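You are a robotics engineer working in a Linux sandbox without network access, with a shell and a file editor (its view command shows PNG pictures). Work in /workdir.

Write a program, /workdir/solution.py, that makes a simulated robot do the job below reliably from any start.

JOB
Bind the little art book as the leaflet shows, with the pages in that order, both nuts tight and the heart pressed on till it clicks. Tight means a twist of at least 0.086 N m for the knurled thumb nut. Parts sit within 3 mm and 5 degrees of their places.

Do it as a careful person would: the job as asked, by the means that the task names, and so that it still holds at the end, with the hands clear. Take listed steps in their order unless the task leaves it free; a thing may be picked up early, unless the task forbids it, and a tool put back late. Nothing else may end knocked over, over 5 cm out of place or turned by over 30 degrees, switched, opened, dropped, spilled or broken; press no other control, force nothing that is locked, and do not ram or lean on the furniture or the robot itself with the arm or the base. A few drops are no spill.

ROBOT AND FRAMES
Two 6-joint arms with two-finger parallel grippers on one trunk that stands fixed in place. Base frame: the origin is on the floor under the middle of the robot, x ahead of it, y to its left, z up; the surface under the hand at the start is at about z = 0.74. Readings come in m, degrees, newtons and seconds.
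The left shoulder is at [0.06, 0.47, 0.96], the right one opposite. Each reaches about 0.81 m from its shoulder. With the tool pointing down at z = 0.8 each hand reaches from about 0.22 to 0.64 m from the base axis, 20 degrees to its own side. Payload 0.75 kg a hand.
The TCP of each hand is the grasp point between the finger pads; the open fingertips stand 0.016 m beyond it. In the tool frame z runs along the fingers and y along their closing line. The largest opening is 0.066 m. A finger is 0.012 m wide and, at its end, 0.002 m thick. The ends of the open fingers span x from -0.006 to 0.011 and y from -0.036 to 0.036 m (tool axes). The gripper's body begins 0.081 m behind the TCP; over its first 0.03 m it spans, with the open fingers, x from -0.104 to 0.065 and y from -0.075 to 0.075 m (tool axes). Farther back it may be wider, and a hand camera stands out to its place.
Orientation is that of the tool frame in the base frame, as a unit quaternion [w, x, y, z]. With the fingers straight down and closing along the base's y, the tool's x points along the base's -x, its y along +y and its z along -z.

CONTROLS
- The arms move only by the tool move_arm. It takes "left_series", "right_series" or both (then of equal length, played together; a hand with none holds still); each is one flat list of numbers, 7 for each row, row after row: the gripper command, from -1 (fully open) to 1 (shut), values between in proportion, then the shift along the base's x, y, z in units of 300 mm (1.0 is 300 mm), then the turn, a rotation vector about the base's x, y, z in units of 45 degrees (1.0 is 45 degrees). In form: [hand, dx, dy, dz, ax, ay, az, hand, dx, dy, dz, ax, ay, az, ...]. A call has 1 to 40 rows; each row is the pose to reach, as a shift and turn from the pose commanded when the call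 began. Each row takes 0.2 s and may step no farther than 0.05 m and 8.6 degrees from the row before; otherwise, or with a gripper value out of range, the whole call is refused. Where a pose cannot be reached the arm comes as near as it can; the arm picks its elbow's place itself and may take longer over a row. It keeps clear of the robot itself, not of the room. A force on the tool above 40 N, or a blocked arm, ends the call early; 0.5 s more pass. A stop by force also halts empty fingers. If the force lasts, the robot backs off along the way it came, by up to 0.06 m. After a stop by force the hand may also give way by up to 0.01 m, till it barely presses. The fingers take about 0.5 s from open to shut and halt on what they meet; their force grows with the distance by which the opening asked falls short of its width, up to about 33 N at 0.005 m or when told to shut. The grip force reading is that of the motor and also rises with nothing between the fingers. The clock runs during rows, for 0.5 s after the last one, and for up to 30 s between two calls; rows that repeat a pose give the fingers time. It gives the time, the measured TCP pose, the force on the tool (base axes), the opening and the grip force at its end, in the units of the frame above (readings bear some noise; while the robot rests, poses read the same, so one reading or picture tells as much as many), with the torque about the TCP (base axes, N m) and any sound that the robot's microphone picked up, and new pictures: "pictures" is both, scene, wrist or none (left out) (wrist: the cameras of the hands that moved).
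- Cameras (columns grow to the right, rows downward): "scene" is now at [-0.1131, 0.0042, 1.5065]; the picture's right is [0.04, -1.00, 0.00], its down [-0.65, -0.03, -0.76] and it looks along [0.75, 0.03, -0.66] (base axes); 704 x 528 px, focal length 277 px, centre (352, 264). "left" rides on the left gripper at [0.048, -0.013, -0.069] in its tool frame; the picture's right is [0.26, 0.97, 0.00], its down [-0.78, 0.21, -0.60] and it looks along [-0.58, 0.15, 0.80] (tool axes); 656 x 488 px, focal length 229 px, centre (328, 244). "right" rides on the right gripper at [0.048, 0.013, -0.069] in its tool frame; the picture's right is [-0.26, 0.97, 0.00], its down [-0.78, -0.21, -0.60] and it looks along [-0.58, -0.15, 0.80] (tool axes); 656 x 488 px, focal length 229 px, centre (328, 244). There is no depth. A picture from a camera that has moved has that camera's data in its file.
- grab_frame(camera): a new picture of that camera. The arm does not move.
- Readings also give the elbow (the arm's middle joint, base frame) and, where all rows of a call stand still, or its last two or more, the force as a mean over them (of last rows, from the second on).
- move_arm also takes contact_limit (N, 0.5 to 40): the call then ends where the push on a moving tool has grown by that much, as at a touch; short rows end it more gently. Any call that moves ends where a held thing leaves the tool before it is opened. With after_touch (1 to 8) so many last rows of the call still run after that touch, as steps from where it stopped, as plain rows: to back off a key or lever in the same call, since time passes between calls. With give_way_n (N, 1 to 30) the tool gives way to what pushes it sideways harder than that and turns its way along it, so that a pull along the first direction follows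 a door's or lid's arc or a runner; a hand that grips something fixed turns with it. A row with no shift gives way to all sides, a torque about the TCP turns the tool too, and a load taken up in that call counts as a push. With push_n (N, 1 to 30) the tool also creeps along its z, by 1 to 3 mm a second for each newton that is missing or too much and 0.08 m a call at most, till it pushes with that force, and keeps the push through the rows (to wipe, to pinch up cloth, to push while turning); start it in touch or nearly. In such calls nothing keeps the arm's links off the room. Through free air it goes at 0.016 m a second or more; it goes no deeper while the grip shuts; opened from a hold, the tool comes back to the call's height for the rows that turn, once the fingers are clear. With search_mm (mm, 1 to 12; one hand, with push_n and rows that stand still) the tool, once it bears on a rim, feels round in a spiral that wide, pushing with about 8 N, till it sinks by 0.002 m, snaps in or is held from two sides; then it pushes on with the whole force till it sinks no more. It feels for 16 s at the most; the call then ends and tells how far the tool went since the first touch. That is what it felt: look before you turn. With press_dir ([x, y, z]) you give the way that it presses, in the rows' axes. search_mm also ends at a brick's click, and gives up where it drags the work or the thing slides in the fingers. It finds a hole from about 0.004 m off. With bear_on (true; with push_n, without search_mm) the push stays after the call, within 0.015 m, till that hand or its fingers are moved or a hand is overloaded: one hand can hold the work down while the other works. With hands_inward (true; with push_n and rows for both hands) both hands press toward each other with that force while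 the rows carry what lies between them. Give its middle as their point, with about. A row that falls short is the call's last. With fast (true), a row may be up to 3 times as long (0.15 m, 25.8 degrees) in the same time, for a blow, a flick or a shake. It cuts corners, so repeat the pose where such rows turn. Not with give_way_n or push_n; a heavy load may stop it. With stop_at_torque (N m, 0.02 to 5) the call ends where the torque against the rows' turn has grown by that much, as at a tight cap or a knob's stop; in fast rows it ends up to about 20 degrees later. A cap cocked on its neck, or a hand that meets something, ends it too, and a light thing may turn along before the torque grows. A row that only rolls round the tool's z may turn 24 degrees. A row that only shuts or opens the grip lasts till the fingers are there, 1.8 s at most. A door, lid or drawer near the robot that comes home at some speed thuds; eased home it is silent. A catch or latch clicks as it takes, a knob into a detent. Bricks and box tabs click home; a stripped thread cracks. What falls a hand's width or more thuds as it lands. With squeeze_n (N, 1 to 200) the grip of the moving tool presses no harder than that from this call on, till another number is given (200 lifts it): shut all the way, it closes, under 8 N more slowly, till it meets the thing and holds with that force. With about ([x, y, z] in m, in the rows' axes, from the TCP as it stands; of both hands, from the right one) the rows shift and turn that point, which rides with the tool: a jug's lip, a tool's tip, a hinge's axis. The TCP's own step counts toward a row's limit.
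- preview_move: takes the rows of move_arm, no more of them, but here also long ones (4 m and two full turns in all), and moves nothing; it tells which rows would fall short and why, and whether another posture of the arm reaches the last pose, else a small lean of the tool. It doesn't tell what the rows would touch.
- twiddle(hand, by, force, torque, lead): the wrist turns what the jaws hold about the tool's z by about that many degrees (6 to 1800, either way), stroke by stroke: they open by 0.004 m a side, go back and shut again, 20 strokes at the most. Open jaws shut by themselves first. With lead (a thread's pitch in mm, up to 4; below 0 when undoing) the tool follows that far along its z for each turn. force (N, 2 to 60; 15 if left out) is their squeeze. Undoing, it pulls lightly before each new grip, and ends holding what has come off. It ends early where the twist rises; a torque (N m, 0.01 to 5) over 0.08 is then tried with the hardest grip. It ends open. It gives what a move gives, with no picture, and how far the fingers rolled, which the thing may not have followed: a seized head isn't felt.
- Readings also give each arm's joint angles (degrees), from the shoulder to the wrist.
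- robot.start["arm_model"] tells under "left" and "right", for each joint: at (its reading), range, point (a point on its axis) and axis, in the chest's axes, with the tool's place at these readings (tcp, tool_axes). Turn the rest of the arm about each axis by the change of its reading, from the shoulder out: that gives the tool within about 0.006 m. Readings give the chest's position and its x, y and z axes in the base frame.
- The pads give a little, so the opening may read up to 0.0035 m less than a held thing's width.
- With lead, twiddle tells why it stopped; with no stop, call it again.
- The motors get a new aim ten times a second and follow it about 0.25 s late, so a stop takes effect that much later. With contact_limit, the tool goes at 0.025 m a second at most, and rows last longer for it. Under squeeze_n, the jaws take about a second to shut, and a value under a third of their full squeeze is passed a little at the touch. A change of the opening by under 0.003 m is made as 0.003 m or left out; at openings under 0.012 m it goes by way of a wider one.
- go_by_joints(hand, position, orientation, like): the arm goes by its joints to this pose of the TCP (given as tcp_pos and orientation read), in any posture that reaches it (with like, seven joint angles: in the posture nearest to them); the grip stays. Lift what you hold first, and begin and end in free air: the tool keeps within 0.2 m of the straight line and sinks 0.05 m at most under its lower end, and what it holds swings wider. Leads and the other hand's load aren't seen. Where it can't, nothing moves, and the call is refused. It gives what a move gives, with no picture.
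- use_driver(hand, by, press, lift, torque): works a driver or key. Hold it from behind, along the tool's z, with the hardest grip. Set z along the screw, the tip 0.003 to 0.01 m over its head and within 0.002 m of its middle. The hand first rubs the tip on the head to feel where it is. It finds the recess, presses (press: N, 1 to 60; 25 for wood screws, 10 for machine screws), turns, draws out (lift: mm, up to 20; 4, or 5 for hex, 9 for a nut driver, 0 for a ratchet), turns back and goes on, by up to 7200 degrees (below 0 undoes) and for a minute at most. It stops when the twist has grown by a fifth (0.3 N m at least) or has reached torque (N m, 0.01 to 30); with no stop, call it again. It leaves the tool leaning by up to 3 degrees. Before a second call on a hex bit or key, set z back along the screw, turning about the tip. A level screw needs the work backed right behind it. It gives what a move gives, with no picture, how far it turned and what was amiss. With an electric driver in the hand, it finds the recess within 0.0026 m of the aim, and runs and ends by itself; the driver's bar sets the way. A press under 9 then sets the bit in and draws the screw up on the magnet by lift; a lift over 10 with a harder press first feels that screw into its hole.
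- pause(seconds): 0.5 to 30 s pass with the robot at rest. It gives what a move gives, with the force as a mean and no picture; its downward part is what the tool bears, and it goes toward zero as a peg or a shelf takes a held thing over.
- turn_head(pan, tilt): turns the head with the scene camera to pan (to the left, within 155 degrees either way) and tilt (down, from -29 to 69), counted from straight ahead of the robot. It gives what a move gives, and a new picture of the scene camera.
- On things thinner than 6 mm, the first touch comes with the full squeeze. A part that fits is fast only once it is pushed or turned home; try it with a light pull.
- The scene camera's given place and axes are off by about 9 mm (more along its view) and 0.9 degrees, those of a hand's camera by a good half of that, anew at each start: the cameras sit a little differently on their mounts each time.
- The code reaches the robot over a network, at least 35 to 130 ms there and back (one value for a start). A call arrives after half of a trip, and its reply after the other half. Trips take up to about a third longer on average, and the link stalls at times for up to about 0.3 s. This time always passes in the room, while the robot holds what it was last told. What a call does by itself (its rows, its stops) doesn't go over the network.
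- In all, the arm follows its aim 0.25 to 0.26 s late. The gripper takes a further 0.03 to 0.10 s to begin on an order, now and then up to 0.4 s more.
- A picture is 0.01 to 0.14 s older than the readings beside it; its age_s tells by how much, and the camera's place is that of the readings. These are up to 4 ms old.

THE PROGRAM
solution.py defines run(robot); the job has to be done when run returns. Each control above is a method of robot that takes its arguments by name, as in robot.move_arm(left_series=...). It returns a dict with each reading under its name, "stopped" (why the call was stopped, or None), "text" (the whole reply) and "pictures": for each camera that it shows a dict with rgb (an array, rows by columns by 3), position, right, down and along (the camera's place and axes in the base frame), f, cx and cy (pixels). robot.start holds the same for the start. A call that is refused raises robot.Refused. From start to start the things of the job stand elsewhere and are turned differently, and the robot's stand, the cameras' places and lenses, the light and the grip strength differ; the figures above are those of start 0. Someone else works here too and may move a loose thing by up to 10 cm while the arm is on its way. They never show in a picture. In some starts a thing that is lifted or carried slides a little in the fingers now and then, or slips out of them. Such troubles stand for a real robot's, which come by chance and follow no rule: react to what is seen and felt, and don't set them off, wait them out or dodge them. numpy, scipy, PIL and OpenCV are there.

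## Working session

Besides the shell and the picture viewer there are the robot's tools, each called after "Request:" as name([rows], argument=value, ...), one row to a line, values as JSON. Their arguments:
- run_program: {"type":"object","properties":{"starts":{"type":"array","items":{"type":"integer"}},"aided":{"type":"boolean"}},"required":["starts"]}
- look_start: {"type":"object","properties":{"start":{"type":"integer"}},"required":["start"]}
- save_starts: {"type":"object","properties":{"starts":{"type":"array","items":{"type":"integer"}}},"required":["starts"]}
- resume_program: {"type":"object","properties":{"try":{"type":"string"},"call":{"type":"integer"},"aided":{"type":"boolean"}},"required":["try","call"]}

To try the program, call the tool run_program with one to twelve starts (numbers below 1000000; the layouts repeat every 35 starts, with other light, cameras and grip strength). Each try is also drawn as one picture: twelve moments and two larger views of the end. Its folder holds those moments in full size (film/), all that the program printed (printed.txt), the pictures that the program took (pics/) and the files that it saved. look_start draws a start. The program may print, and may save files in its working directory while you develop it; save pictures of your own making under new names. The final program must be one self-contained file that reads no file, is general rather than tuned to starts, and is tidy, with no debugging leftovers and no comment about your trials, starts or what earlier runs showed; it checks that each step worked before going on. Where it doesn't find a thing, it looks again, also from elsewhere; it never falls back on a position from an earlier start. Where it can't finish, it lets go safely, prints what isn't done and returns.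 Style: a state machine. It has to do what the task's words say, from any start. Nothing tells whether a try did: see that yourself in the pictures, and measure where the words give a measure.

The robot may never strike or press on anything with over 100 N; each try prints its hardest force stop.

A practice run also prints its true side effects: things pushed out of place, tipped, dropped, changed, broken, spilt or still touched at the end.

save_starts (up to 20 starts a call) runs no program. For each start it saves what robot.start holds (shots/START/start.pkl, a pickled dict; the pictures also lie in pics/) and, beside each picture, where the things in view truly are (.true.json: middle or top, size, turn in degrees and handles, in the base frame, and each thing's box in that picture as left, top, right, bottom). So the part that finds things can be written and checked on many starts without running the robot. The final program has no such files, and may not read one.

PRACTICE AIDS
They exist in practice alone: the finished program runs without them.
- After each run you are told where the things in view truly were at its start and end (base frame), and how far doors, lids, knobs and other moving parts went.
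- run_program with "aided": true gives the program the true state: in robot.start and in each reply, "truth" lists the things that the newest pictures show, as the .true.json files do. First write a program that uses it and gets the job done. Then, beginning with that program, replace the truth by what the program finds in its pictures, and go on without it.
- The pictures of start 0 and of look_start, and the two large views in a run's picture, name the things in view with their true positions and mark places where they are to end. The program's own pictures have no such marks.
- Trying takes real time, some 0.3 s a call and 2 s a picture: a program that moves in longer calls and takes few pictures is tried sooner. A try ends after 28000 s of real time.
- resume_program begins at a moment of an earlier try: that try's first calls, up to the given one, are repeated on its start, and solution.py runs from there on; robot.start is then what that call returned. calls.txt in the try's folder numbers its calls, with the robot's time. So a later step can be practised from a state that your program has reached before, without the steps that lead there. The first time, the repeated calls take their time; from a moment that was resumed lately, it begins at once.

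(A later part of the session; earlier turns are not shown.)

```bash
cd /workdir; sed -n 310,400p src/g_job.py
```

```text
        tips, _, _ = fit([view], Part("posts", Pins(posts), ()), self.tips, spread, (4, 3, 2))
        shares = [fit([view], Part("post", Pins([post]), ()), tips, spread / 100, (2,))[2] for post in posts]
        log("  posts", np.array(shares), gap(self.tips, tips)[:3] * 1000, gap(self.tips, tips)[5] / DEG)  #DEV
        if min(shares) < 0.35:
            return None
        self.place_book(tips)
        return tips

    def top_guesses(self):
        """Where the book's uppermost board may be: where it was, or turned about one of the posts."""
        angles, posts = np.array([12, -12, 24, -24, 36, -36]) * DEG, apply(self.back.pose, POSTS)
        return [self.top.pose] + [shift(*post) @ turn("z", angle) @ shift(*-post) @ self.top.pose
                                  for angle in angles for post in posts]

    def find_book(self, views):
        """Refine the book's place by its uppermost board."""
        fits = []
        for guess in self.top_guesses():
            fits.append(fit(views, self.top, guess, ANYHOW * [1, 1, 0.5, 1, 1, 1], (12, 6, 4, 2, 2)))
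            if fits[-1][2] > 0.65:
                break
        pose, count, share = max(fits, key=lambda found: found[1])
        log("  book", len(fits), count, share, gap(self.top.pose, pose)[:3] * 1000, gap(self.top.pose, pose)[3:] / DEG)  #DEV
        if count < 15 or share < 0.45:
            raise Setback("the book is not where it was")
        self.place_book(levelled(pose) @ inverse(self.seats[self.top]))

    def aim_at_posts(self, view, posts=POSTS):
        """The frame between the tips, as they show in a picture or else as the uppermost board does."""
        undisturbed = self.top is not self.front and not self.setbacks
        tips = self.find_posts(view, posts) if undisturbed else None
        if tips is None:
            self.find_book([view])
            tips = self.find_posts(view, posts)
        return self.tips if tips is None else tips

    def beside_posts(self, goal, posts=POSTS):
        """Bring the load near a goal, to where the camera sees the tips past it and past the fingers."""
        view, relief = self.in_hand(), self.relief()
        sight = cv2.distanceTransform(np.pad(view.clear, 1), cv2.DIST_L2, 3)
        points = apply(self.tips, np.concatenate([posts, posts - [0, 0, 6 * MM]]))
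        steps, options = lattice(range(-90, 91, 6), range(-78, 79, 6), (20, 35, 50)), []
        for yaw in np.arange(-30, 31, 15):
            tool = goal @ turn("z", yaw * DEG) @ inverse(self.held)
            pixels = view.pixels(apply(inverse(tool @ self.arm.camera_in_tool()), points - steps[:, None]))
            margins = map_coordinates(sight, pixels.T[::-1] + 1, order=0).min(0)
            costs = np.linalg.norm(steps, axis=1) / MM + abs(yaw) + 8 * np.maximum(0, 14 - margins)
            options += [(cost, shift(*step) @ tool) for cost, step in zip(costs, steps)]
        for cost, pose in sorted(options, key=lambda option: option[0]):
            if self.arm.spare(pose) > 5 * MM and self.room(self.arm, pose, relief) > 10 * MM:
                log("  beside", cost, gap(goal, pose @ self.held)[:3] * 1000, gap(goal, pose @ self.held)[5] / DEG)  #DEV
                return self.travel(pose)
        raise Setback("the hand cannot get near the posts")

    def facing(self, pose):
        """The seat on top of the stack for the board in work, the way round that is nearest to a pose."""
        halves = round(wrap(yaw_of(pose) - yaw_of(self.back.pose)) / np.pi) * (self.part.shape.symmetry - 1)
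        return level(0, 0, self.part.shape.thickness, halves * np.pi)

    def work_down(self, z, stride, wiggles):
        """Lower the carried board to a height; where it catches, bear on it lightly and wiggle it.
        Returns whether it has got there."""
        arm, angles = self.arm, [angle * DEG for angle in range(3, 3 + wiggles)]
        while (short := self.lower(z, stride)) > 1.5 * MM:
            while self.load[2, 3] - z > short - 1.2 * MM:
                log("  caught", short * 1000, gap(self.load, self.tips @ self.facing(self.move.target))[:3] * 1000, arm.force)  #DEV
                if not angles:
                    return False
                arm.bear_down(7)
                arm.wiggle(angles.pop(0))
        return True

    def do_thread(self):
        """Put a board over the tips, past the step where the posts widen, and down to the stack."""
        arm, over = self.arm, self.facing(self.move.target)
        self.beside_posts(self.tips @ over)
        tips = self.aim_at_posts(self.in_hand())
        arm.home_in(shift(z=1.5 * MM) @ tips @ over, self.held, 0.6 * MM)
        start, lowest = (tips @ over)[2, 3], (self.stack_top @ over)[2, 3] + RELEASE_HEIGHT
        if not self.work_down(start - 4 * MM, 3 * MM, wiggles=1):
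            raise Setback("the holes have missed the posts")
        if self.work_down(np.clip(lowest, start - 10 * MM, start - 8 * MM), 4 * MM, wiggles=3):
            self.work_down(lowest, 7 * MM, wiggles=2)
        if self.part is self.front:
            arm.wiggle(2.5 * DEG)  # It ends at the step, and may rest there on one side unfelt.
        log("  threaded", gap(self.stack_top @ over, self.load)[:3] * 1000, gap(self.stack_top @ over, self.load)[5] / DEG, arm.force)  #DEV
        self.place_book(self.load @ inverse(over))
        self.let_go(self.stack_top @ over)
        return State.SEAT

    def on_posts(self, views, seat):
```

```bash
cd /workdir; cat src/b_parts.py; cat dev/build.py
```

```text
# ---------------------------------------------------------------------------------------------
# The parts
# ---------------------------------------------------------------------------------------------

TABLE_TOP, MAT_TOP, RAIL_TOP = 0.74, 0.746, 0.753
POSTS = np.array([[-36.0, 0.0, 0.0], [36.0, 0.0, 0.0]]) * MM
PAGE_ORDER = "blue", "purple", "pink", "orange", "yellow", "green", "red"

# Colours and their shades as multiples of the mat's grey, and how much their brightness varies.
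PALETTE = {
    "blue": (0.78, 1.27, 1.92, 0.3), "purple": (1.04, 0.62, 1.36, 0.3), "pink": (2.22, 1.13, 1.59, 0.3),
    "orange": (2.01, 1.11, 0.48, 0.3), "yellow": (2.2, 1.89, 0.61, 0.25), "green": (0.74, 1.3, 0.68, 0.3),
    "red": (1.74, 0.53, 0.48, 0.3), "white": (2.15, 2.08, 1.93, 0.25), "dark": (0.55, 0.55, 0.56, 0.2),
    "crimson": (1.8, 0.4, 0.78, 0.3), "deep crimson": (0.65, 0.1, 0.24, 0.35), "pale pink": (1.95, 1.45, 1.65, 0.25),
    "brass": (1.3, 0.97, 0.29, 0.3), "dull brass": (0.48, 0.34, 0.07, 0.4), "bright brass": (2.4, 2.2, 1.2, 0.12),
    "umber": (0.2, 0.13, 0.04, 0.3),
    "mat": (1.0, 1.0, 1.0, 0.2), "wood": (1.62, 1.33, 0.93, 0.25), "black": (0.2, 0.2, 0.2, 0.3),
}
GREYS = ("white",), ("dark",)


def circle(x, radius, corners):
    angles = np.linspace(0, 2 * np.pi, corners, endpoint=False)
    return np.c_[x + radius * np.cos(angles), radius * np.sin(angles)]


class Shape:
    """A flat part, from the outlines of its top face in mm; its frame lies in that face.
    A board is seen by its top face, a chunky part by its whole silhouette."""

    def __init__(self, rim, thickness, holes=(), symmetry=1, chunky=False):
        self.thickness, self.symmetry, self.chunky = thickness * MM, symmetry, chunky
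        self.outlines = [np.array(rim) * MM] + [hole[::-1] * MM for hole in holes]
        self.middle = np.r_[(self.outlines[0].min(0) + self.outlines[0].max(0)) / 2, 0]
        self.size = np.ptp(self.outlines[0], axis=0)
        points, tangents = [], []
        for outline in self.outlines:
            for start, side in zip(outline, np.roll(outline, -1, axis=0) - outline):
                count = int(np.linalg.norm(side) / (4.5 * MM)) + 1
                points += [np.r_[start + side * (k + 0.5) / count, 0] for k in range(count)]
                tangents += [np.r_[side / np.linalg.norm(side), 0]] * count
        self.points, self.tangents = np.array(points), np.array(tangents)

    def contour(self, eye):
        """Points of the outline as seen from eye, their tangents, and the depth of the side face below them."""
        if not self.chunky:
            return self.points, self.tangents, self.thickness
        facing = (np.cross(self.tangents, [0, 0, 1]) * (eye - self.points)).sum(1) > 0
        return self.points - np.outer(facing, [0, 0, self.thickness]), self.tangents, 0.0


class Pins:
    """The upper ends of posts, with their tips in the plane of the frame."""

    radius, length = 2.4 * MM, 5 * MM

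    def __init__(self, tips):
        self.tips = tips

    def contour(self, eye):
        points, tangents = [], []
        for tip in self.tips:
            bearing = np.arctan2(*(tip - eye)[1::-1])
            for angle in np.linspace(-90, 90, 9) * DEG:
                rim = shift(*tip) @ turn("z", bearing + angle) @ shift(self.radius, 0, -0.4 * MM)
                points, tangents = points + [rim[:3, 3]], tangents + [rim[:3, 1]]
                for depth in np.linspace(0, self.length, 5)[1:] if abs(angle) > 89 * DEG else ():
                    points, tangents = points + [rim[:3, 3] - [0, 0, depth]], tangents + [[0, 0, -np.sign(angle)]]
        return np.array(points), np.array(tangents), 0.0


def rectangle(width):
    """A board's rim. Its origin is between the two holes, with x along the spine and y toward it."""
    return [[-55, 9 - width], [55, 9 - width], [55, 9], [-55, 9]]


def heart_outline():
    t = -np.radians(np.r_[15:165:10, 180, 205:355:10])
    return np.c_[16 * np.sin(t) ** 3, 13 * np.cos(t) - 5 * np.cos(2 * t) - 2 * np.cos(3 * t) - np.cos(4 * t)] * 30 / 32


HOLES = circle(-36, 3.25, 8), circle(36, 3.25, 8)
PAGE = Shape(rectangle(58), 2.5, HOLES)
SPACER = Shape(rectangle(18), 4.0, HOLES, symmetry=2)
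FRONT_COVER = Shape(rectangle(58), 4.0)
BACK_COVER = Shape(rectangle(58), 6.0, chunky=True)
NUT = Shape(circle(0, 10.4, 32), 11.5, symmetry=12, chunky=True)
HEART = Shape(heart_outline(), 10.5, chunky=True)
MAT = Shape([[-400, -165], [400, -165], [400, 165], [-400, 165]], 6.0, chunky=True)
BOARDS = PAGE, SPACER, FRONT_COVER
POST_HEIGHT = 55 * MM
STUD = np.array([0.0, -28.0, 4.0]) * MM
HEART_SEAT = shift(*STUD[:2], HEART.thickness) @ shift(*-HEART.middle)


def lattice(xs, ys, zs):
    return np.array(list(itertools.product(xs, ys, zs)), float) * MM


def ring(x, radius):
    return np.c_[circle(x, radius, 8), np.zeros(8)] * MM


ORNAMENTS = [lattice((20 * side, 50 * side), (-45, -15), [3]) for side in (-1, 1)]

# What tells a part from its likes: points of it, their colours if not its own, and how well these have to match.
FACE = np.concatenate([ring(x, 5.5) for x in (-36, 0, 36)])
MARKS = {
    PAGE: [(FACE, None, 0.5)],
    SPACER: [(FACE, None, 0.25)],
    FRONT_COVER: [(lattice([*range(-48, -16, 2), *range(17, 49, 2)], (-31, -29, -27), [0]), ("white", "wood"), 0.3),
                  (lattice(range(-48, 49, 8), (-14, -8), [0]), ("dark", "black"), 0.45),
                  (lattice(range(-48, 49, 8), [-43], [0]), ("dark", "black"), 0.45),
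                  (lattice((-10, -7, 7, 10), (-30, -26), [0]), ("dark", "black", "crimson"), 0.45)],
    BACK_COVER: [(lattice((-36, 36), [0], range(15, 55, 2)), ("brass",), 0.12),
                 (lattice(range(-48, 49, 8), (-43, -14, -8), [0]), ("dark", "black"), 0.5)],
    NUT: [(lattice((-8, -4, 4, 8), (-6, 6), (-2, -8)), ("brass",), 0.25)],
    HEART: [(lattice((-8, -4, 4, 8), (-2, 2, 6), [0]), None, 0.3)],
}


@dataclass(eq=False)
class Part:
    """A part and where it was last seen; it is lost while that is in doubt."""
    name: str
    shape: Shape
    colours: tuple
    pose: np.ndarray = None
    lost: bool = True
    on_posts: bool = False

    @property
    def middle(self):
        return apply(self.pose, self.shape.middle)

    def corners(self):
        """The corners of the body in its own frame."""
        return np.array([[x, y, z] for x, y in self.shape.outlines[0] for z in (0, -self.shape.thickness)])

    def lowest(self, pose):
        return apply(pose, self.corners())[:, 2].min()

    def underside(self):
        """Points all over the part's bottom face, in its own frame."""
        rim = self.shape.points - self.shape.middle
        return np.concatenate([rim, rim / 2]) + self.shape.middle - [0, 0, self.shape.thickness]
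import glob
open('/workdir/dev/book.py','w').write('\n\n'.join(open(f).read() for f in sorted(glob.glob('/workdir/src/*.py'))))
```

```bash
cd /workdir; cat src/a_core.py
```

```text
"""Bind the art book: stack pages, spacers and front cover on the posts, screw on the nuts, press on the heart."""

import contextlib
import functools
import itertools
from dataclasses import dataclass, replace
from enum import Enum, auto

import cv2
import numpy as np
from scipy.ndimage import gaussian_filter1d, map_coordinates
from scipy.spatial.transform import Rotation

np.set_printoptions(linewidth=200, suppress=True)  #DEV
MM = 0.001
DEG = np.pi / 180


def log(*a):  #DEV
    with open("notes.txt", "a") as f:  #DEV
        print(*[np.round(x, 2) if isinstance(x, (np.ndarray, float, np.floating)) else x for x in a], file=f)  #DEV


class Setback(Exception):
    """A step has not worked; the state machine decides how to go on."""


# ---------------------------------------------------------------------------------------------
# Poses, as 4 x 4 matrices
# ---------------------------------------------------------------------------------------------

def shift(x=0.0, y=0.0, z=0.0):
    pose = np.eye(4)
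    pose[:3, 3] = x, y, z
    return pose


def turn(axis, angle):
    i, j = {"x": (1, 2), "y": (2, 0), "z": (0, 1)}[axis]
    pose = np.eye(4)
    pose[i, i] = pose[j, j] = np.cos(angle)
    pose[j, i], pose[i, j] = np.sin(angle), -np.sin(angle)
    return pose


def rigid(position, rotation):
    pose = shift(*position)
    pose[:3, :3] = rotation
    return pose


def nudge(step):
    """The pose for a shift (step[:3]) and a rotation vector (step[3:])."""
    return rigid(step[:3], cv2.Rodrigues(np.array(step[3:], float))[0])


def inverse(pose):
    return rigid(-pose[:3, 3] @ pose[:3, :3], pose[:3, :3].T)


def apply(pose, points):
    return np.asarray(points) @ pose[:3, :3].T + pose[:3, 3]


def gap(start, end):
    """Shift and rotation vector from one pose to another, in the axes that both are given in."""
    rotation = Rotation.from_matrix(end[:3, :3] @ start[:3, :3].T)
    return np.r_[end[:3, 3] - start[:3, 3], rotation.as_rotvec()]


def moved(pose, step):
    """The pose after a step as gap gives it."""
    return rigid(pose[:3, 3] + step[:3], nudge(step)[:3, :3] @ pose[:3, :3])


def level(x, y, z, yaw):
    return shift(x, y, z) @ turn("z", yaw)


def yaw_of(pose):
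    return np.arctan2(pose[1, 0], pose[0, 0])


def levelled(pose):
    return level(*pose[:3, 3], yaw_of(pose))


def wrap(angle):
    return (angle + np.pi) % (2 * np.pi) - np.pi


def distance(a, b):
    """Distance of two poses as seen from above."""
    return np.hypot(*(a[:2, 3] - b[:2, 3]))


def pointing(yaw, lean=0.0):
    """A tool that points down. At yaw 0 its camera is on the robot's side; a lean about the
    closing line takes the wrist toward the camera's side."""
    return turn("z", yaw) @ turn("y", np.pi - lean)


# ---------------------------------------------------------------------------------------------
# The arms
# ---------------------------------------------------------------------------------------------

UPPER_ARM = np.array([0.06, 0.0, 0.3])
FOREARM, HAND = 0.3, 0.1998
WRIST_REACH = 0.595
FULL_OPENING, ROLL_RANGE = 0.066, 158 * DEG
FINGERTIP, PAD_WIDTH = np.array([3.4, 0.0, 16.3]) * MM, 13 * MM
LINK_MASSES = 0.8, 0.7, 0.9
# A joint trails its aim by sag + sense * friction; both grow with the joint's load (deg, deg / N m).
SAG = np.array([[0, -0.146, 0.457, 0.016, 0, 0], [0, -0.139, -0.3, -0.67, -0.24, 0]]) * DEG
COMPLIANCE = np.array([1.2, 0.22, 0.27, 1.0, 0.35, 7.0]) * DEG
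FRICTION = np.array([[0.18, 0.104, 0.2, 0.05, 0.05, 0.3], [0, 0.081, 0.053, 0.34, 0.39, 0]]) * DEG


def pose_read(reply, side):
    w, x, y, z = reply[side + "_orientation"]
    return rigid(reply[side + "_tcp_pos"], Rotation.from_quat([x, y, z, w]).as_matrix())


def camera_given(picture):
    axes = np.array([picture["right"], picture["down"], picture["along"]]).T
    return rigid(picture["position"], Rotation.from_matrix(axes).as_matrix())


class Arm:
    """One arm: its kinematics, the flaws of its readings, and moves that make up for friction."""

    # The flaws are what the readings do not show: joint zeros, the shoulder's pose, the camera's mount.
    spread = np.r_[[3 * DEG] * 6, [6 * MM] * 3, [0.5 * DEG] * 3, [5 * MM] * 3, [0.5 * DEG] * 3]

    def __init__(self, robot, side):
        self.robot, self.side = robot, side
        self.sign = 1 if side == "left" else -1
        model = robot.start["arm_model"][side]
        self.shoulder = np.round(np.add(robot.start["chest position"], model["point"][1]), 3)
        self.limits = np.delete(model["range"], 2, axis=0).T * DEG
        self.mount = rigid(
            np.array([47.8, -12.7 * self.sign, -69.4]) * MM,
            Rotation.from_matrix([[0.2559 * self.sign, -0.7756, -0.5772],
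                                  [0.9667, 0.2053 * self.sign, 0.1528 * self.sign],
                                  [0.0, -0.5969, 0.8022]]).as_matrix())
        self.flaws = np.zeros(18)
        self.grip, self.clicked = -1.0, False
        self.bias, self.pictures = np.zeros(3), 0
        self.extra_lag = {1: np.zeros(6), -1: np.zeros(6)}
        self.note(robot.start)
        self.lose_aim()

    # Kinematics

    def chain(self, q):
        """The frames of the six joints for the ideal arm; the last one is the tool's."""
        base = shift(*self.shoulder) @ turn("z", -self.sign * q[0])
        upper = base @ turn("y", q[1])
        elbow = upper @ shift(*UPPER_ARM) @ turn("y", q[2])
        fore = elbow @ shift(z=FOREARM) @ turn("z", -self.sign * q[3])
        wrist = fore @ turn("y", q[4])
        return base, upper, elbow, fore, wrist, wrist @ shift(z=HAND) @ turn("z", -self.sign * q[5])

    def ideal_joints(self, tool):
        wrist = tool[:3, 3] - HAND * tool[:3, 2] - self.shoulder
        span, upper = np.linalg.norm(wrist), np.linalg.norm(UPPER_ARM)
        kink = np.arctan2(UPPER_ARM[0], UPPER_ARM[2])
        bend = np.arccos(np.clip((span**2 - upper**2 - FOREARM**2) / (2 * upper * FOREARM), -1, 1))
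        pan = np.arctan2(wrist[1], wrist[0])
        lift = (np.arccos(wrist[2] / span) - kink
                - np.arctan2(FOREARM * np.sin(bend), upper + FOREARM * np.cos(bend)))
        rest = (turn("z", pan) @ turn("y", lift + bend + kink))[:3, :3].T @ tool[:3, :3]
        return np.array([-self.sign * pan, lift, bend + kink,
                         -self.sign * np.arctan2(rest[1, 2], rest[0, 2]),
                         np.arccos(np.clip(rest[2, 2], -1, 1)),
                         -self.sign * np.arctan2(rest[2, 1], -rest[2, 0])])

    def footing(self, flaws):
        return shift(*self.shoulder) @ nudge(flaws[6:12]) @ shift(*-self.shoulder)

    def tool_at(self, q, flaws=None):
        """Where the tool truly is when the joints read q."""
        flaws = self.flaws if flaws is None else flaws
        return self.footing(flaws) @ self.chain(q + flaws[:6])[-1]

    def camera_in_tool(self):
        return moved(self.mount, self.flaws[12:])

    def camera_at(self, q, flaws):
        return self.tool_at(q, flaws) @ moved(self.mount, flaws[12:])

    def joints_for(self, tool):
        """The joint readings that truly put the tool there."""
        return self.ideal_joints(inverse(self.footing(self.flaws)) @ tool) - self.flaws[:6]

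    def spare(self, tool):
        """How much reach is left at that pose; negative where the arm cannot get there."""
        q = self.joints_for(tool)
        margins = np.minimum(q - self.limits[0], self.limits[1] - q)
        if np.delete(margins, 1).min() < 4 * DEG:
            return -1.0
        wrist = apply(inverse(self.footing(self.flaws)) @ tool, [0, 0, -HAND])
        return min(WRIST_REACH - np.linalg.norm(wrist - self.shoulder),
                   WRIST_REACH - np.linalg.norm(self.chain(q)[3][:3, 3] - self.shoulder) + 6 * MM,
                   0.3 * (margins[1] - 0.7 * DEG), 0.2 * (q[4] - 9 * DEG))

    def outward(self, tool):
        """The level direction from the shoulder to the wrist."""
        way = (apply(tool, [0, 0, -HAND]) - self.shoulder) * [1, 1, 0]
        return way / np.linalg.norm(way)

    def drawn_in(self, tool):
        """That pose, moved toward the shoulder if it lies a little out of reach."""
        return shift(*self.outward(tool) * 1.3 * np.clip(self.spare(tool), -0.1, 0)) @ tool

    @property
    def tool(self):
        return self.tool_at(self.joints)

    def torques(self, frames, point, weight):
        """What a weight at a point does about each joint's axis."""
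        axes = [frame[:3, 1] if k in (1, 2, 4) else -self.sign * frame[:3, 2] for k, frame in enumerate(frames)]
        return (axes * np.cross(point - np.array(frames)[:, :3, 3], [0, 0, -weight])).sum(1)

    def lag(self, q, sense):
        """How far each joint's aim has to lie beyond q while the joint runs in that sense."""
        frames = self.chain(q)
        _, shoulder, elbow, wrist, *_ = (frame[:3, 3] for frame in frames)
        centres = (shoulder + elbow) / 2, (elbow + wrist) / 2, apply(frames[4], [0, 0, 0.08])
        load = sum(self.torques(frames, centre, 9.81 * mass) * (np.arange(6) < joints)
                   for mass, centre, joints in zip(LINK_MASSES, centres, (2, 3, 5)))
        extra = ((1 + sense) * self.extra_lag[1] + (1 - sense) * self.extra_lag[-1]) / 2
        return SAG[0] + SAG[1] * load + sense * (FRICTION[0] + FRICTION[1] * abs(load)) + extra

    # Moves

    def note(self, reply):
        """Take in a reply. Joint angles and tool pose are both rounded, so they are fitted together."""
        self.reply = reply
        q = np.delete(reply[self.side + "_joint angles"], 2) * DEG
        here, rounding = self.chain(q)[-1], np.array([0.1 * MM] * 3 + [0.115 * DEG] * 3)
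        slopes = np.array([gap(here, self.chain(q + 1e-4 * unit)[-1]) / 1e-4 / rounding for unit in np.eye(6)]).T
        miss = gap(here, shift(*self.bias) @ pose_read(reply, self.side)) / rounding
        self.joints = q + np.linalg.solve(slopes.T @ slopes + np.eye(6) / (0.1 * DEG) ** 2, slopes.T @ miss)
        self.opening = reply[self.side + "_grip_width"]
        self.force = np.array(reply[self.side + "_force"])  #DEV
        self.clicked |= any(sound in reply["text"] for sound in ("click", "snap"))
        if [l for l in reply["text"].split("\n") if "heard" in l]:  #DEV
            log("  SOUND", [l for l in reply["text"].split("\n") if not l.startswith(("left", "right", "chest", "head", "t:"))], [k for k in reply if not k.startswith(("left", "right"))])  #DEV
        return reply

    def photograph(self):
        """Take a picture. The camera's place in it shows by how much the tool's reading is biased."""
        picture = self.robot.grab_frame(camera=self.side)["pictures"][self.side]
        self.pictures += 1
        bias = gap(pose_read(self.reply, self.side), camera_given(picture) @ inverse(self.mount))[:3]
        self.bias += (np.clip(bias, -2 * MM, 2 * MM) - self.bias) / self.pictures
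        return picture

    def lose_aim(self):
        """Rows count from the motors' last aim. After a stop it can only be estimated."""
        self.sense, self.preload, self.aim_known = np.zeros(6), 0.0, False
        self.aim = self.chain(self.joints + self.lag(self.joints, self.sense))[-1]

    def take_aim(self):
        """Give the arm an absolute aim at its present place, so that later rows have a known origin."""
        self.lose_aim()
        self.aim_known = True
        x, y, z, w = Rotation.from_matrix(self.aim[:3, :3]).as_quat().tolist()
        self.note(self.robot.go_by_joints(hand=self.side, position=self.aim[:3, 3].tolist(), orientation=[w, x, y, z]))

    def play(self, aims, **options):
        """Play aims (poses of the ideal arm) as rows. Returns whether they ran without a stop on torque."""
        for first in range(0, len(aims), 40):
            rows = []
            for aim in aims[first:first + 40]:
                step = gap(self.aim, aim) / ([0.3] * 3 + [45 * DEG] * 3)
                rows += [float(self.grip), *np.round(step, 7).tolist()]
            self.note(self.robot.move_arm(**{self.side + "_series": rows}, **options))
            self.aim = aim
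            stopped = self.reply["stopped"] or "out of reach" in self.reply["text"] and "out of reach"
            if stopped:
                log("   STOPPED", stopped, [line for line in self.reply["text"].split("\n") if "reach" in line])  #DEV
                self.lose_aim()
                if "torque grew" in stopped:
                    return False
                raise Setback("a move was cut short: " + stopped)
        return True

    def line(self, start, end, shares):
        """Poses on the straight way between two others; the tool turns as the joints take it."""
        first, last = self.joints_for(start), self.joints_for(end)
        return [rigid(start[:3, 3] + share * (end - start)[:3, 3], self.tool_at(first + share * (last - first))[:3, :3])
                for share in shares]

    def glide(self, *goals, speed=0.12):
        """Take the tool along straight lines through true poses; good to a millimetre or two."""
        aims, here, self.preload = [self.aim], self.tool, 0.0
        q = start = last = self.joints
        for goal in goals:
            way, change = (goal - here)[:3, 3], self.joints_for(goal) - self.joints_for(here)
            rows = int(max(np.linalg.norm(way) / (0.2 * speed), abs(change).max() / (6 * DEG))) + 2
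            for pose in self.line(here, goal, (1 - np.cos(np.linspace(0, np.pi, rows + 1)[1:])) / 2):
                q = self.joints_for(pose)
                running = abs(q - last) > 0.05 * DEG
                self.sense, last = np.where(running, np.sign(q - last), self.sense), np.where(running, q, last)
                origin = aims[-1]
                step = gap(origin, self.chain(q + self.lag(q, self.sense))[-1])
                pieces = int(max(np.linalg.norm(step[:3]) / 0.045, np.linalg.norm(step[3:]) / (8 * DEG))) + 1
                aims += [moved(origin, step * (k + 1) / pieces) for k in range(pieces)]
            here = goal
        self.play(aims[1:])
        miss = np.clip(q - self.joints, -0.4 * DEG, 0.4 * DEG) * (abs(q - start) > 0.5 * DEG)
        for sense, extra in self.extra_lag.items():
            extra += 0.15 * miss * (self.sense == sense)

    def rise(self, height):
        self.glide(self.drawn_in(shift(z=height) @ self.tool), speed=0.07)

    def creep(self, step):
        """Shift the aim without turning it. The motors follow that far more finely than a turn,
        provided that the joints already run in that sense."""
        ideal = self.chain(self.joints)[-1]
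        probes = [self.ideal_joints(shift(*unit * MM) @ ideal) for unit in np.eye(3)]
        slopes = np.array([self.tool_at(q)[:3, 3] - self.tool[:3, 3] for q in probes]).T / MM
        before = self.joints
        self.play([shift(*np.linalg.solve(slopes, step)) @ self.aim])
        self.sense = np.where(abs(self.joints - before) > 0.15 * DEG, np.sign(self.joints - before), self.sense)

    def approach(self, tool):
        """Axes (outward, sideways, up) for coming down to a pose, and how steep the way has to be
        for the shoulder and the forearm's roll to run as they will in a descent after it."""
        outward = self.outward(tool)
        axes = np.array([outward, np.cross([0, 0, 1], outward), [0, 0, 1]])
        above = shift(*np.array([2, 0, 20]) * MM @ axes) @ tool
        out, side, up = (self.joints_for(above) - self.joints_for(shift(*-axis * MM) @ above) for axis in axes)
        axes[1] *= 1 if side[3] * up[3] > 0 else -1
        return axes, np.clip(1.3 * out[1] / max(-up[1], 1e-5), 1.5, 30)

    def home_in(self, goal, held, tolerance, tries=6):
        """Bring the frame `held` (given in the tool) onto goal. It comes down from one side, so that
        no joint has to reverse on the way or in a descent after it. Returns the sideways miss."""
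        tool = goal @ inverse(held)
        axes, steepness = self.approach(tool)
        slant = np.array([min(1, 4 / steepness), 0.8, min(4, steepness)]) * MM
        for left in reversed(range(tries)):
            self.glide(*(shift(*(lead * slant + [0, 0, rise * MM]) @ axes) @ tool for lead, rise in ((6.5, 11), (3, 7))),
                       speed=0.06)
            if left and abs(gap(self.tool @ held, goal)[5]) > tolerance / (50 * MM):
                continue
            for lead, rise in (1.5, 4.5), (0.7, 2.5), (0.35, 1), *[(0.25, -0.25 * min(4, steepness))] * 2:
                miss = axes @ gap(self.tool @ held, goal)[:3]
                step = np.minimum(miss + lead * slant + [0, 0, rise * MM], 0)
                step[0] = max(step[0], step[2] / steepness)
                log("      home", lead, miss * 1000)  #DEV
                if step[2] < -0.6 * MM:
                    self.creep(step @ axes)
            miss = np.hypot(*gap(self.tool @ held, goal)[:2])
            log("    homed", self.side, round(steepness, 1), axes @ gap(self.tool @ held, goal)[:3] * 1000, gap(self.tool @ held, goal)[3:] / DEG)  #DEV
            if miss < tolerance:
                break
        return miss

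    def sink(self, depth, stride=5 * MM):
        """Go straight down by depth, or till something bears the hand. Returns what is left of the way."""
        goal = self.tool[2, 3] - depth
        while (left := self.tool[2, 3] - goal) > 0.5 * MM and self.preload < 3 * MM:
            step = min(left, stride)
            self.creep([0, 0, -step])
            self.preload = max(0.0, self.preload + step - left + self.tool[2, 3] - goal)
        return self.tool[2, 3] - goal

    def ease(self):
        """Take back a push, so that the hand stays where it is when it lets go."""
        if self.preload > 1.5 * MM:
            self.creep([0, 0, self.preload])
        self.preload = 0.0

    def wiggle(self, angle):
        """Roll the wrist to and fro, all else staying as it is."""
        height = self.tool[2, 3]
        self.play([self.aim @ turn("z", share * angle) for share in (1, 1, 0, -1, -1, 0, 1, 1, 0, -1, -1, 0)])
        self.preload = min(2 * MM, max(0.0, self.preload + self.tool[2, 3] - height))

    def bear_down(self, force, depth=0.0):
        """Push straight down with about that force on what the tool rests on, or will within depth."""
        q = self.joints_for(shift(z=-depth) @ self.tool)
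        frames = self.chain(q + self.flaws[:6])
        self.sense, self.preload = np.zeros(6), 0.0
        q += self.lag(q, self.sense) + COMPLIANCE * self.torques(frames, frames[-1][:3, 3], force)
        step = gap(self.aim, self.chain(q)[-1])
        rows = int(np.linalg.norm(step[:3]) / (3 * MM)) + 1
        self.play([moved(self.aim, step * (k + 1) / rows) for k in range(rows)])

    @property
    def twist(self):
        """The torque against screwing in, with the wrist's own friction."""
        return -np.dot(self.reply[self.side + "_ft_torque"], pose_read(self.reply, self.side)[:3, 2])

    def wound_back(self, tool):
        """That pose with the wrist rolled back as far as it goes, ready to screw something in."""
        return tool @ turn("z", self.sign * self.joints_for(tool)[5] - ROLL_RANGE)

    @property
    def roll_left(self):
        return ROLL_RANGE + self.sign * self.joints[5]

    def roll(self, angle, step, **options):
        """Roll the wrist as for screwing in. Returns whether it ran without a stop on torque."""
        rolls = np.linspace(0, angle, int(angle / step) + 2)[1:]
        return self.play([self.aim @ turn("z", roll) for roll in rolls], **options)

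    def work_fingers(self, grip, **options):
        """Move the fingers alone. A hand that presses on something may count as short of its pose then."""
        self.grip = grip
        try:
            self.play([self.aim] * 2, **options)
        except Setback:
            self.take_aim()

    def set_opening(self, opening):
        self.work_fingers(float(np.clip(1 - 2 * opening / FULL_OPENING, -1, 1)))

    def squeeze(self, force):
        self.work_fingers(1.0, squeeze_n=force)

    def grips(self, width):
        return self.grip == 1 and -4 * MM < self.opening - width < 2.5 * MM

    def release(self):
        self.set_opening(self.opening + 14 * MM)
```

```bash
cd /workdir; cat src/c_vision.py
```

```text
# ---------------------------------------------------------------------------------------------
# Seeing
# ---------------------------------------------------------------------------------------------

# Two convex pieces of a finger in the tool's frame (mm), y counted outward from its pad.
FINGER_PIECES = (
    [[-3, 0, 16.3], [9.8, 0, 16.3], [8.2, 6, 11.2], [-23, 6, -54.5], [5.5, 4, -34.5], [24, 28, -53.5], [-35, 24, -71]],
    [[-11, 5.5, 0], [27, 20, -48], [28.5, 26, -47.5], [29, 8, -50.5], [26.5, 26, -54], [-9, 6, -66], [18, 27, -68.5],
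     [-12, 5, -80], [-38, 40, -98.5]])


def likeness(colours, names):
    """For colours relative to the mat: the odds that they show one of these entries of the palette."""

    def traits(rgb):
        red, green, blue = np.moveaxis(np.log(np.asarray(rgb, np.float32) + 0.15), -1, 0)
        return red - green, blue - green, (red + green + blue) / 3

    seen, odds = traits(colours), {}
    for entry, (*rgb, spread) in PALETTE.items():
        misses = [(a - b) / s for a, b, s in zip(seen, traits(rgb), (0.12, 0.12, spread))]
        odds[entry] = (1 + sum(miss**2 for miss in misses) / 6) ** -4
    return sum(odds[entry] for entry in odds if entry.split()[-1] in names) / (sum(odds.values()) + 0.002)


def presence(colours, names):
    """A measure that rises by about 1 at the edge of a part with these colours. White and dark
    parts differ from the mat in brightness alone; theirs works in light and shade alike. A shiny
    part has no colour of its own: it differs from what lies at the outer end of each row."""
    if not names:
        shades = np.log(np.maximum(colours, 0) + 0.15)
        return np.tanh(np.linalg.norm(shades - shades[:, -8:].mean(1, keepdims=True), axis=-1) / 0.8)
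    if names not in GREYS:
        return likeness(colours, names)
    if names == ("white",):
        return np.log(np.clip(colours.min(-1), 0.55, 2.5)) / 0.9
    greyness = np.clip(1.6 - 5 * np.ptp(colours, axis=-1) / (colours.max(-1) + 0.15), 0, 1)
    return greyness * np.log(1.15 / np.clip(colours.max(-1), 0.3, 1.15)) / 0.45 - 0.3


# How far off a guess at a pose may be, along and about the part's axes.
AT_REST = np.array([15 * MM, 15 * MM, 0.3 * MM, 0.002, 0.002, 0.2])
ANYHOW = np.array([10 * MM, 10 * MM, 4 * MM, 0.06, 0.06, 0.2])


class Head:
    """The scene camera; its flaws are a shift and a turn."""

    spread = np.r_[[30 * MM] * 3, [3 * DEG] * 3]

    def __init__(self):
        self.flaws = np.zeros(6)

    @staticmethod
    def camera_at(given, flaws):
        return moved(given, flaws)


class View:
    """A picture, with the head or arm that took it."""

    def __init__(self, picture, bearer):
        self.bearer, self.rgb = bearer, np.ascontiguousarray(picture["rgb"], np.uint8)
        self.focal, self.centre = picture["f"], np.array([picture["cx"], picture["cy"]]) - 0.5
        self.stance = camera_given(picture)
        if isinstance(bearer, Arm):
            self.stance, self.opening = bearer.ideal_joints(self.stance @ inverse(bearer.mount)), bearer.opening
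        self.mask_fingers()

    def mask_fingers(self):
        self.clear = np.ones(self.rgb.shape[:2], np.uint8)
        if isinstance(self.bearer, Arm):
            mount = inverse(self.bearer.camera_in_tool())
            for piece, side in itertools.product(FINGER_PIECES, (1, -1)):
                self.hide(apply(mount, (np.array(piece) * MM + [0, self.opening / 2, 0]) * [1, side, 1]), 5)

    @property
    def camera(self):
        return self.bearer.camera_at(self.stance, self.bearer.flaws)

    def pixels(self, points):
        """Project points that are given in the camera's frame."""
        return self.focal * points[..., :2] / np.maximum(points[..., 2:], 4 * MM) + self.centre

    def hide(self, corners, margin):
        """Mask a convex body, given by its corners in the camera's frame."""
        hull = cv2.convexHull(np.round(self.pixels(corners)).astype(np.int32))
        cv2.fillConvexPoly(self.clear, hull, 0)
        cv2.polylines(self.clear, [hull], True, 0, 2 * margin)

    def shows(self, points):
        """The share of some points in the room that are in clear sight."""
        seen = apply(inverse(self.camera), points)
        grid = np.clip(self.pixels(seen), -99, 9999).astype(np.float32)[None]
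        return np.mean(cv2.remap(self.clear, grid, None, cv2.INTER_NEAREST)[0] * (seen[:, 2] > 20 * MM))

    def sample(self, pixels):
        """Colours relative to the mat at a grid of pixels, and whether these are in clear sight."""
        grid = np.clip(pixels, -99, 9999).astype(np.float32)
        colours = cv2.remap(self.rgb, grid, None, cv2.INTER_CUBIC, borderMode=cv2.BORDER_REPLICATE)
        return colours / self.bearer.grey, cv2.remap(self.clear, grid, None, cv2.INTER_NEAREST) > 0


def mat_grey(views):
    """The colour of the mat in the pictures of one camera: the commonest grey on the table."""
    grid = np.stack(np.meshgrid(np.arange(0.3, 0.66, 0.004), np.arange(-0.3, 0.55, 0.004), MAT_TOP), -1)[:, :, 0]
    greys = []
    for view in views:
        view.bearer.grey = np.ones(3, np.float32)
        colours, clear = view.sample(view.pixels(apply(inverse(view.camera), grid)))
        top = colours.max(-1)
        greys.append(colours[clear & (top - colours.min(-1) < 0.22 * top) & (top > 65) & (top < 165)])
    return np.median(np.concatenate(greys), axis=0)


@dataclass
class Edges:
    """Points of a part, and for each a line in a picture on which it has been seen."""
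    view: View
    points: np.ndarray
    pixels: np.ndarray
    normals: np.ndarray
    weights: np.ndarray
    expected: int

    def misses(self, seen):
        """The weighted misses in pixels, for the part at that pose in the camera's frame."""
        return ((self.view.pixels(apply(seen, self.points)) - self.pixels) * self.normals).sum(1) * self.weights


def find_edges(view, part, pose, reach):
    """Search for a part's outline within reach pixels of where that pose puts it."""
    seen = inverse(view.camera) @ pose
    outline, tangents, depth = part.shape.contour(inverse(seen)[:3, 3])
    points = apply(seen, outline)
    pixels = view.pixels(points)
    along = view.pixels(apply(seen, outline + 0.1 * MM * tangents)) - pixels
    normals = np.c_[-along[:, 1], along[:, 0]] / (np.linalg.norm(along, axis=1, keepdims=True) + 1e-9)
    blur = max(1.2, reach / 5)
    step = blur / 3
    offsets = step * np.arange(-int(reach / step) - 7, int(reach / step) + 8)
    colours, clear = view.sample(pixels[:, None] + offsets[:, None] * normals[:, None])
    leaving = -7.5 * gaussian_filter1d(presence(colours, part.colours), 3, axis=1, order=1)
    contrast = np.linalg.norm(gaussian_filter1d(colours, 1.2, axis=1, order=1), axis=2)
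    clear = cv2.erode(clear.astype(np.uint8), np.ones((1, 9), np.uint8))
    score = np.maximum(leaving, 0) * contrast * clear
    rows, best = np.arange(len(points)), 7 + (score * np.exp(-(offsets / reach) ** 2 / 2))[:, 7:-7].argmax(1)
    before, peak, after = (score[rows, best + k] for k in (-1, 0, 1))
    found = (leaving[rows, best] > 0.35) & (np.minimum(before, after) > 0) & (peak > np.maximum(before, after))
    offset = offsets[best] + step * (after - before) / np.maximum(2 * (2 * peak - before - after), 1e-9)
    # Where a side face shows beside the top face, the edge is less sure.
    flank = ((view.pixels(points - depth * seen[:3, 2]) - pixels) * normals).sum(1)
    weights = 1 / np.hypot(blur / 4, 0.6 * np.maximum(flank, 0))
    in_sight = (clear[:, len(offsets) // 2] > 0) & (points[:, 2] > 20 * MM)
    found &= points[:, 2] > 20 * MM
    return Edges(view, outline[found], (pixels + offset[:, None] * normals)[found], normals[found],
                 weights[found], in_sight.sum())


def adjust(misses, start, spread, rounds):
    """Robust least squares; spread tells how far the values may be from zero."""
    values = np.array(start, float)
    for _ in range(rounds):
        miss = misses(values)
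        slopes = np.array([misses(values + 1e-5 * unit) - miss for unit in np.eye(len(values))]).T / 1e-5
        step = np.zeros(len(values))
        for scale in (4.0, 2.0, 2.0):
            trust = 1 / (1 + ((miss + slopes @ step) / scale) ** 2)
            covariance = np.linalg.inv((slopes.T * trust) @ slopes + np.diag(np.asarray(spread) ** -2.0))
            step = -covariance @ (slopes.T @ (trust * miss) + values / np.square(spread))
        values += step
    return values


def slid(pose, step):
    """A pose after a shift (step[:2]) and a turn (step[2]) in its own plane."""
    return pose @ level(step[0], step[1], 0, step[2])


def calibrate(views, parts, reaches):
    """Fit the flaws of the arms and cameras, and the poses of parts at rest, to all the pictures."""
    bearers = list(dict.fromkeys(view.bearer for view in views))
    cuts = np.cumsum([len(bearer.flaws) for bearer in bearers])
    spread = np.concatenate([bearer.spread for bearer in bearers] + [[20 * MM, 20 * MM, 0.2]] * len(parts))
    for reach in reaches:
        found = {view: [(k, edges) for k, part in enumerate(parts)
                        for edges in [find_edges(view, part, part.pose, reach)] if len(edges.points) > 8]
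                 for view in views}
        cameras = {}

        def unpack(values):
            *flaws, steps = np.split(values, cuts)
            return dict(zip(bearers, flaws)), [slid(p.pose, step) for p, step in zip(parts, steps.reshape(-1, 3))]

        def misses(values):
            flaws, poses = unpack(values)
            result = []
            for view, sightings in found.items():
                key = view, flaws[view.bearer].tobytes()
                if key not in cameras:
                    cameras[key] = inverse(view.bearer.camera_at(view.stance, flaws[view.bearer]))
                result += [edges.misses(cameras[key] @ poses[k]) for k, edges in sightings]
            return np.concatenate(result)

        start = np.concatenate([bearer.flaws for bearer in bearers] + [np.zeros(3 * len(parts))])
        values = adjust(misses, start, spread, rounds=1)
        miss = misses(values)
        flaws, poses = unpack(values)
        for bearer in bearers:
            bearer.flaws = flaws[bearer]
        for part, pose in zip(parts, poses):
            part.pose = pose
        for view in views:
            view.mask_fingers()
    return miss


class Plan:
    """A level patch of the table seen from straight above, pieced together from several views."""

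    def __init__(self, views, low, high, z, cell):
        self.low, self.z, self.cell = np.array(low[:2]), z, cell
        xs, ys = (np.arange(a, b, cell) for a, b in zip(low[:2], high[:2]))
        self.grid = np.stack(np.meshgrid(xs, ys, z), -1)[:, :, 0]
        total, weight = np.zeros(self.grid.shape, np.float32), np.zeros(self.grid.shape[:2], np.float32)
        for view in views:
            camera = view.camera
            points = apply(inverse(camera), self.grid)
            colours, clear = view.sample(view.pixels(points))
            distances = np.linalg.norm(points, axis=2)
            share = clear * (points[..., 2] > 20 * MM) * ((camera[2, 3] - z) / distances**2 / 5) ** 4
            total, weight = total + colours * share[..., None], weight + share
        self.known = weight > 1e-5
        self.colours = (total / np.maximum(weight, 1e-9)[..., None]).astype(np.float32)

    def stamp(self, shape, yaw, radius):
        """The top face of a shape, turned by yaw about its middle, as a picture."""
        picture = np.zeros((2 * radius + 1, 2 * radius + 1), np.uint8)
        outlines = [((outline - shape.middle[:2]) @ turn("z", yaw)[:2, :2].T / self.cell + radius) * 16
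                    for outline in shape.outlines]
        return cv2.fillPoly(picture, [np.round(outline).astype(np.int32) for outline in outlines], 1, shift=4)

    def within(self, shape, pose, margin):
        """The cells that lie in the box round a shape."""
        local = apply(inverse(pose), self.grid) - shape.middle
        return (abs(local[..., :2]) < shape.size / 2 + margin).all(-1)

    def spot(self, part, count, taken, measure):
        """The best places for a part, outside the cells that are taken: where a measure of its
        colour is high inside its outline and low round it."""
        shape, known = part.shape, (self.known & ~taken).astype(np.float32)
        like = measure(self.colours, part.colours).astype(np.float32) * known
        band = max(2, round(5 * MM / self.cell))
        radius = int(np.linalg.norm(shape.size) / 2 / self.cell) + band + 1
        disc = cv2.getStructuringElement(cv2.MORPH_ELLIPSE, (2 * band + 1,) * 2)
        best, best_yaw = np.full(like.shape, -1.0), np.zeros(like.shape)
        for yaw in np.arange(0, 2 * np.pi / shape.symmetry, max(6 * DEG, 3 / radius)):
            face = self.stamp(shape, yaw, radius)
            means, sight = [], 1.0
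            for zone, enough in (face - cv2.erode(face, disc, iterations=2), 0.75), (cv2.dilate(face, disc) - face, 0.5):
                kernel = (zone / zone.sum()).astype(np.float32)
                alike, seen = (cv2.filter2D(a, -1, kernel, borderType=cv2.BORDER_CONSTANT) for a in (like, known))
                means.append(alike / np.maximum(seen, 0.05))
                sight = sight * np.minimum(seen / enough, 1) ** 2
            score = (means[0] - means[1]) * sight
            best, best_yaw = np.maximum(best, score), np.where(score > best, yaw, best_yaw)
        places = []
        for _ in range(count):
            cell = np.unravel_index(best.argmax(), best.shape)
            pose = level(*self.grid[cell], best_yaw[cell]) @ shift(*-shape.middle)
            places.append((best[cell], pose))
            best[self.within(shape, pose, 0.4 * shape.size)] = -1
        return places


def fit(views, part, guess, spread, reaches=(8, 4, 2), axes=np.eye(4)):
    """Refine a part's pose; spread tells how far off the guess may be, along and about some axes on
    the part. Also gives the number of edge points that agree, and their share of those in sight."""
    cameras, step, back = [inverse(view.camera) for view in views], np.zeros(6), inverse(axes)

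    def placed(trial):
        return guess @ axes @ nudge(trial) @ back

    for reach in reaches:
        found = [find_edges(view, part, placed(step), reach) for view in views]

        def misses(trial):
            pose = placed(trial)
            return np.concatenate([edges.misses(camera @ pose) for edges, camera in zip(found, cameras)])

        step = adjust(misses, step, spread, rounds=2)
    agreeing = np.sum(abs(misses(step)) < 2.5)
    return placed(step), agreeing, agreeing / max(1, sum(edges.expected for edges in found))


def colours_at(views, pose, points):
    """The colours at some points of a part, from all the pictures that show them."""
    samples = [view.sample(view.pixels(apply(inverse(view.camera) @ pose, points))[None]) for view in views]
    return np.concatenate([colours[clear] for colours, clear in samples])


def holes_seen(views, pose):
    """How much the fainter of a board's holes stands out from the face round it."""
    contrasts = []
    for x in -36, 36:
        hole, face = (np.log(colours_at(views, pose, ring(x, radius)) + 0.15) for radius in (1.3, 5.5))
        if len(hole) and len(face):
            contrasts.append(np.linalg.norm(hole - np.median(face, axis=0), axis=1).mean())
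    return min(contrasts, default=0.0)


def marks_seen(views, part, pose):
    """How well each of a part's marks shows at that pose, as a multiple of what is needed.
    The first is the one that tells which way round it lies."""
    marks = []
    if part.shape in (PAGE, SPACER):
        as_before = 0.0 if part.pose is None else np.cos(yaw_of(pose) - yaw_of(part.pose))
        marks.append(1.5 + as_before if part.on_posts else holes_seen(views, pose) / 0.25 + 0.7 * as_before * (part.shape is PAGE))
    for points, names, needed in MARKS[part.shape]:
        colours = colours_at(views, pose, points)
        marks.append(likeness(colours, names or part.colours).mean() / needed if len(colours) else 0.0)
    return marks


def right_way_round(views, part, pose):
    """A board's outline fits in two ways; its marks tell which is the true one."""
    turned = pose @ shift(*part.shape.middle) @ turn("z", np.pi) @ shift(*-part.shape.middle)
    two_ways = part.shape in (PAGE, FRONT_COVER, BACK_COVER) or part.on_posts
    return turned if two_ways and marks_seen(views, part, turned)[0] > marks_seen(views, part, pose)[0] else pose


def examine(views, part, guess):
    """The pose of a part that lies near a guess, or None if the pictures do not show it there."""
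    middle = apply(guess, part.shape.middle)
    views = sorted((view for view in views if view.shows(middle[None])),
                   key=lambda view: np.linalg.norm(view.camera[:3, 3] - middle))[:6]
    if not views:
        return None
    free = np.array([1, 1, 1, 1, 1, 1e-3 if part.shape is NUT else 1])
    pose = right_way_round(views, part, fit(views, part, guess, AT_REST * free, (14, 8, 5))[0])
    pose, count, share = fit(views, part, pose, ANYHOW * free, (6, 4, 2, 2))
    log("   examine", part.name, len(views), count, share, np.array(marks_seen(views, part, pose)), pose[:3, 3] * 1000, Rotation.from_matrix(pose[:3, :3]).as_euler("xyz") / DEG)  #DEV
    sure = count >= 12 and share > 0.4 and min(marks_seen(views, part, pose)) > 1
    return pose if sure and pose[2, 3] > TABLE_TOP else None
```

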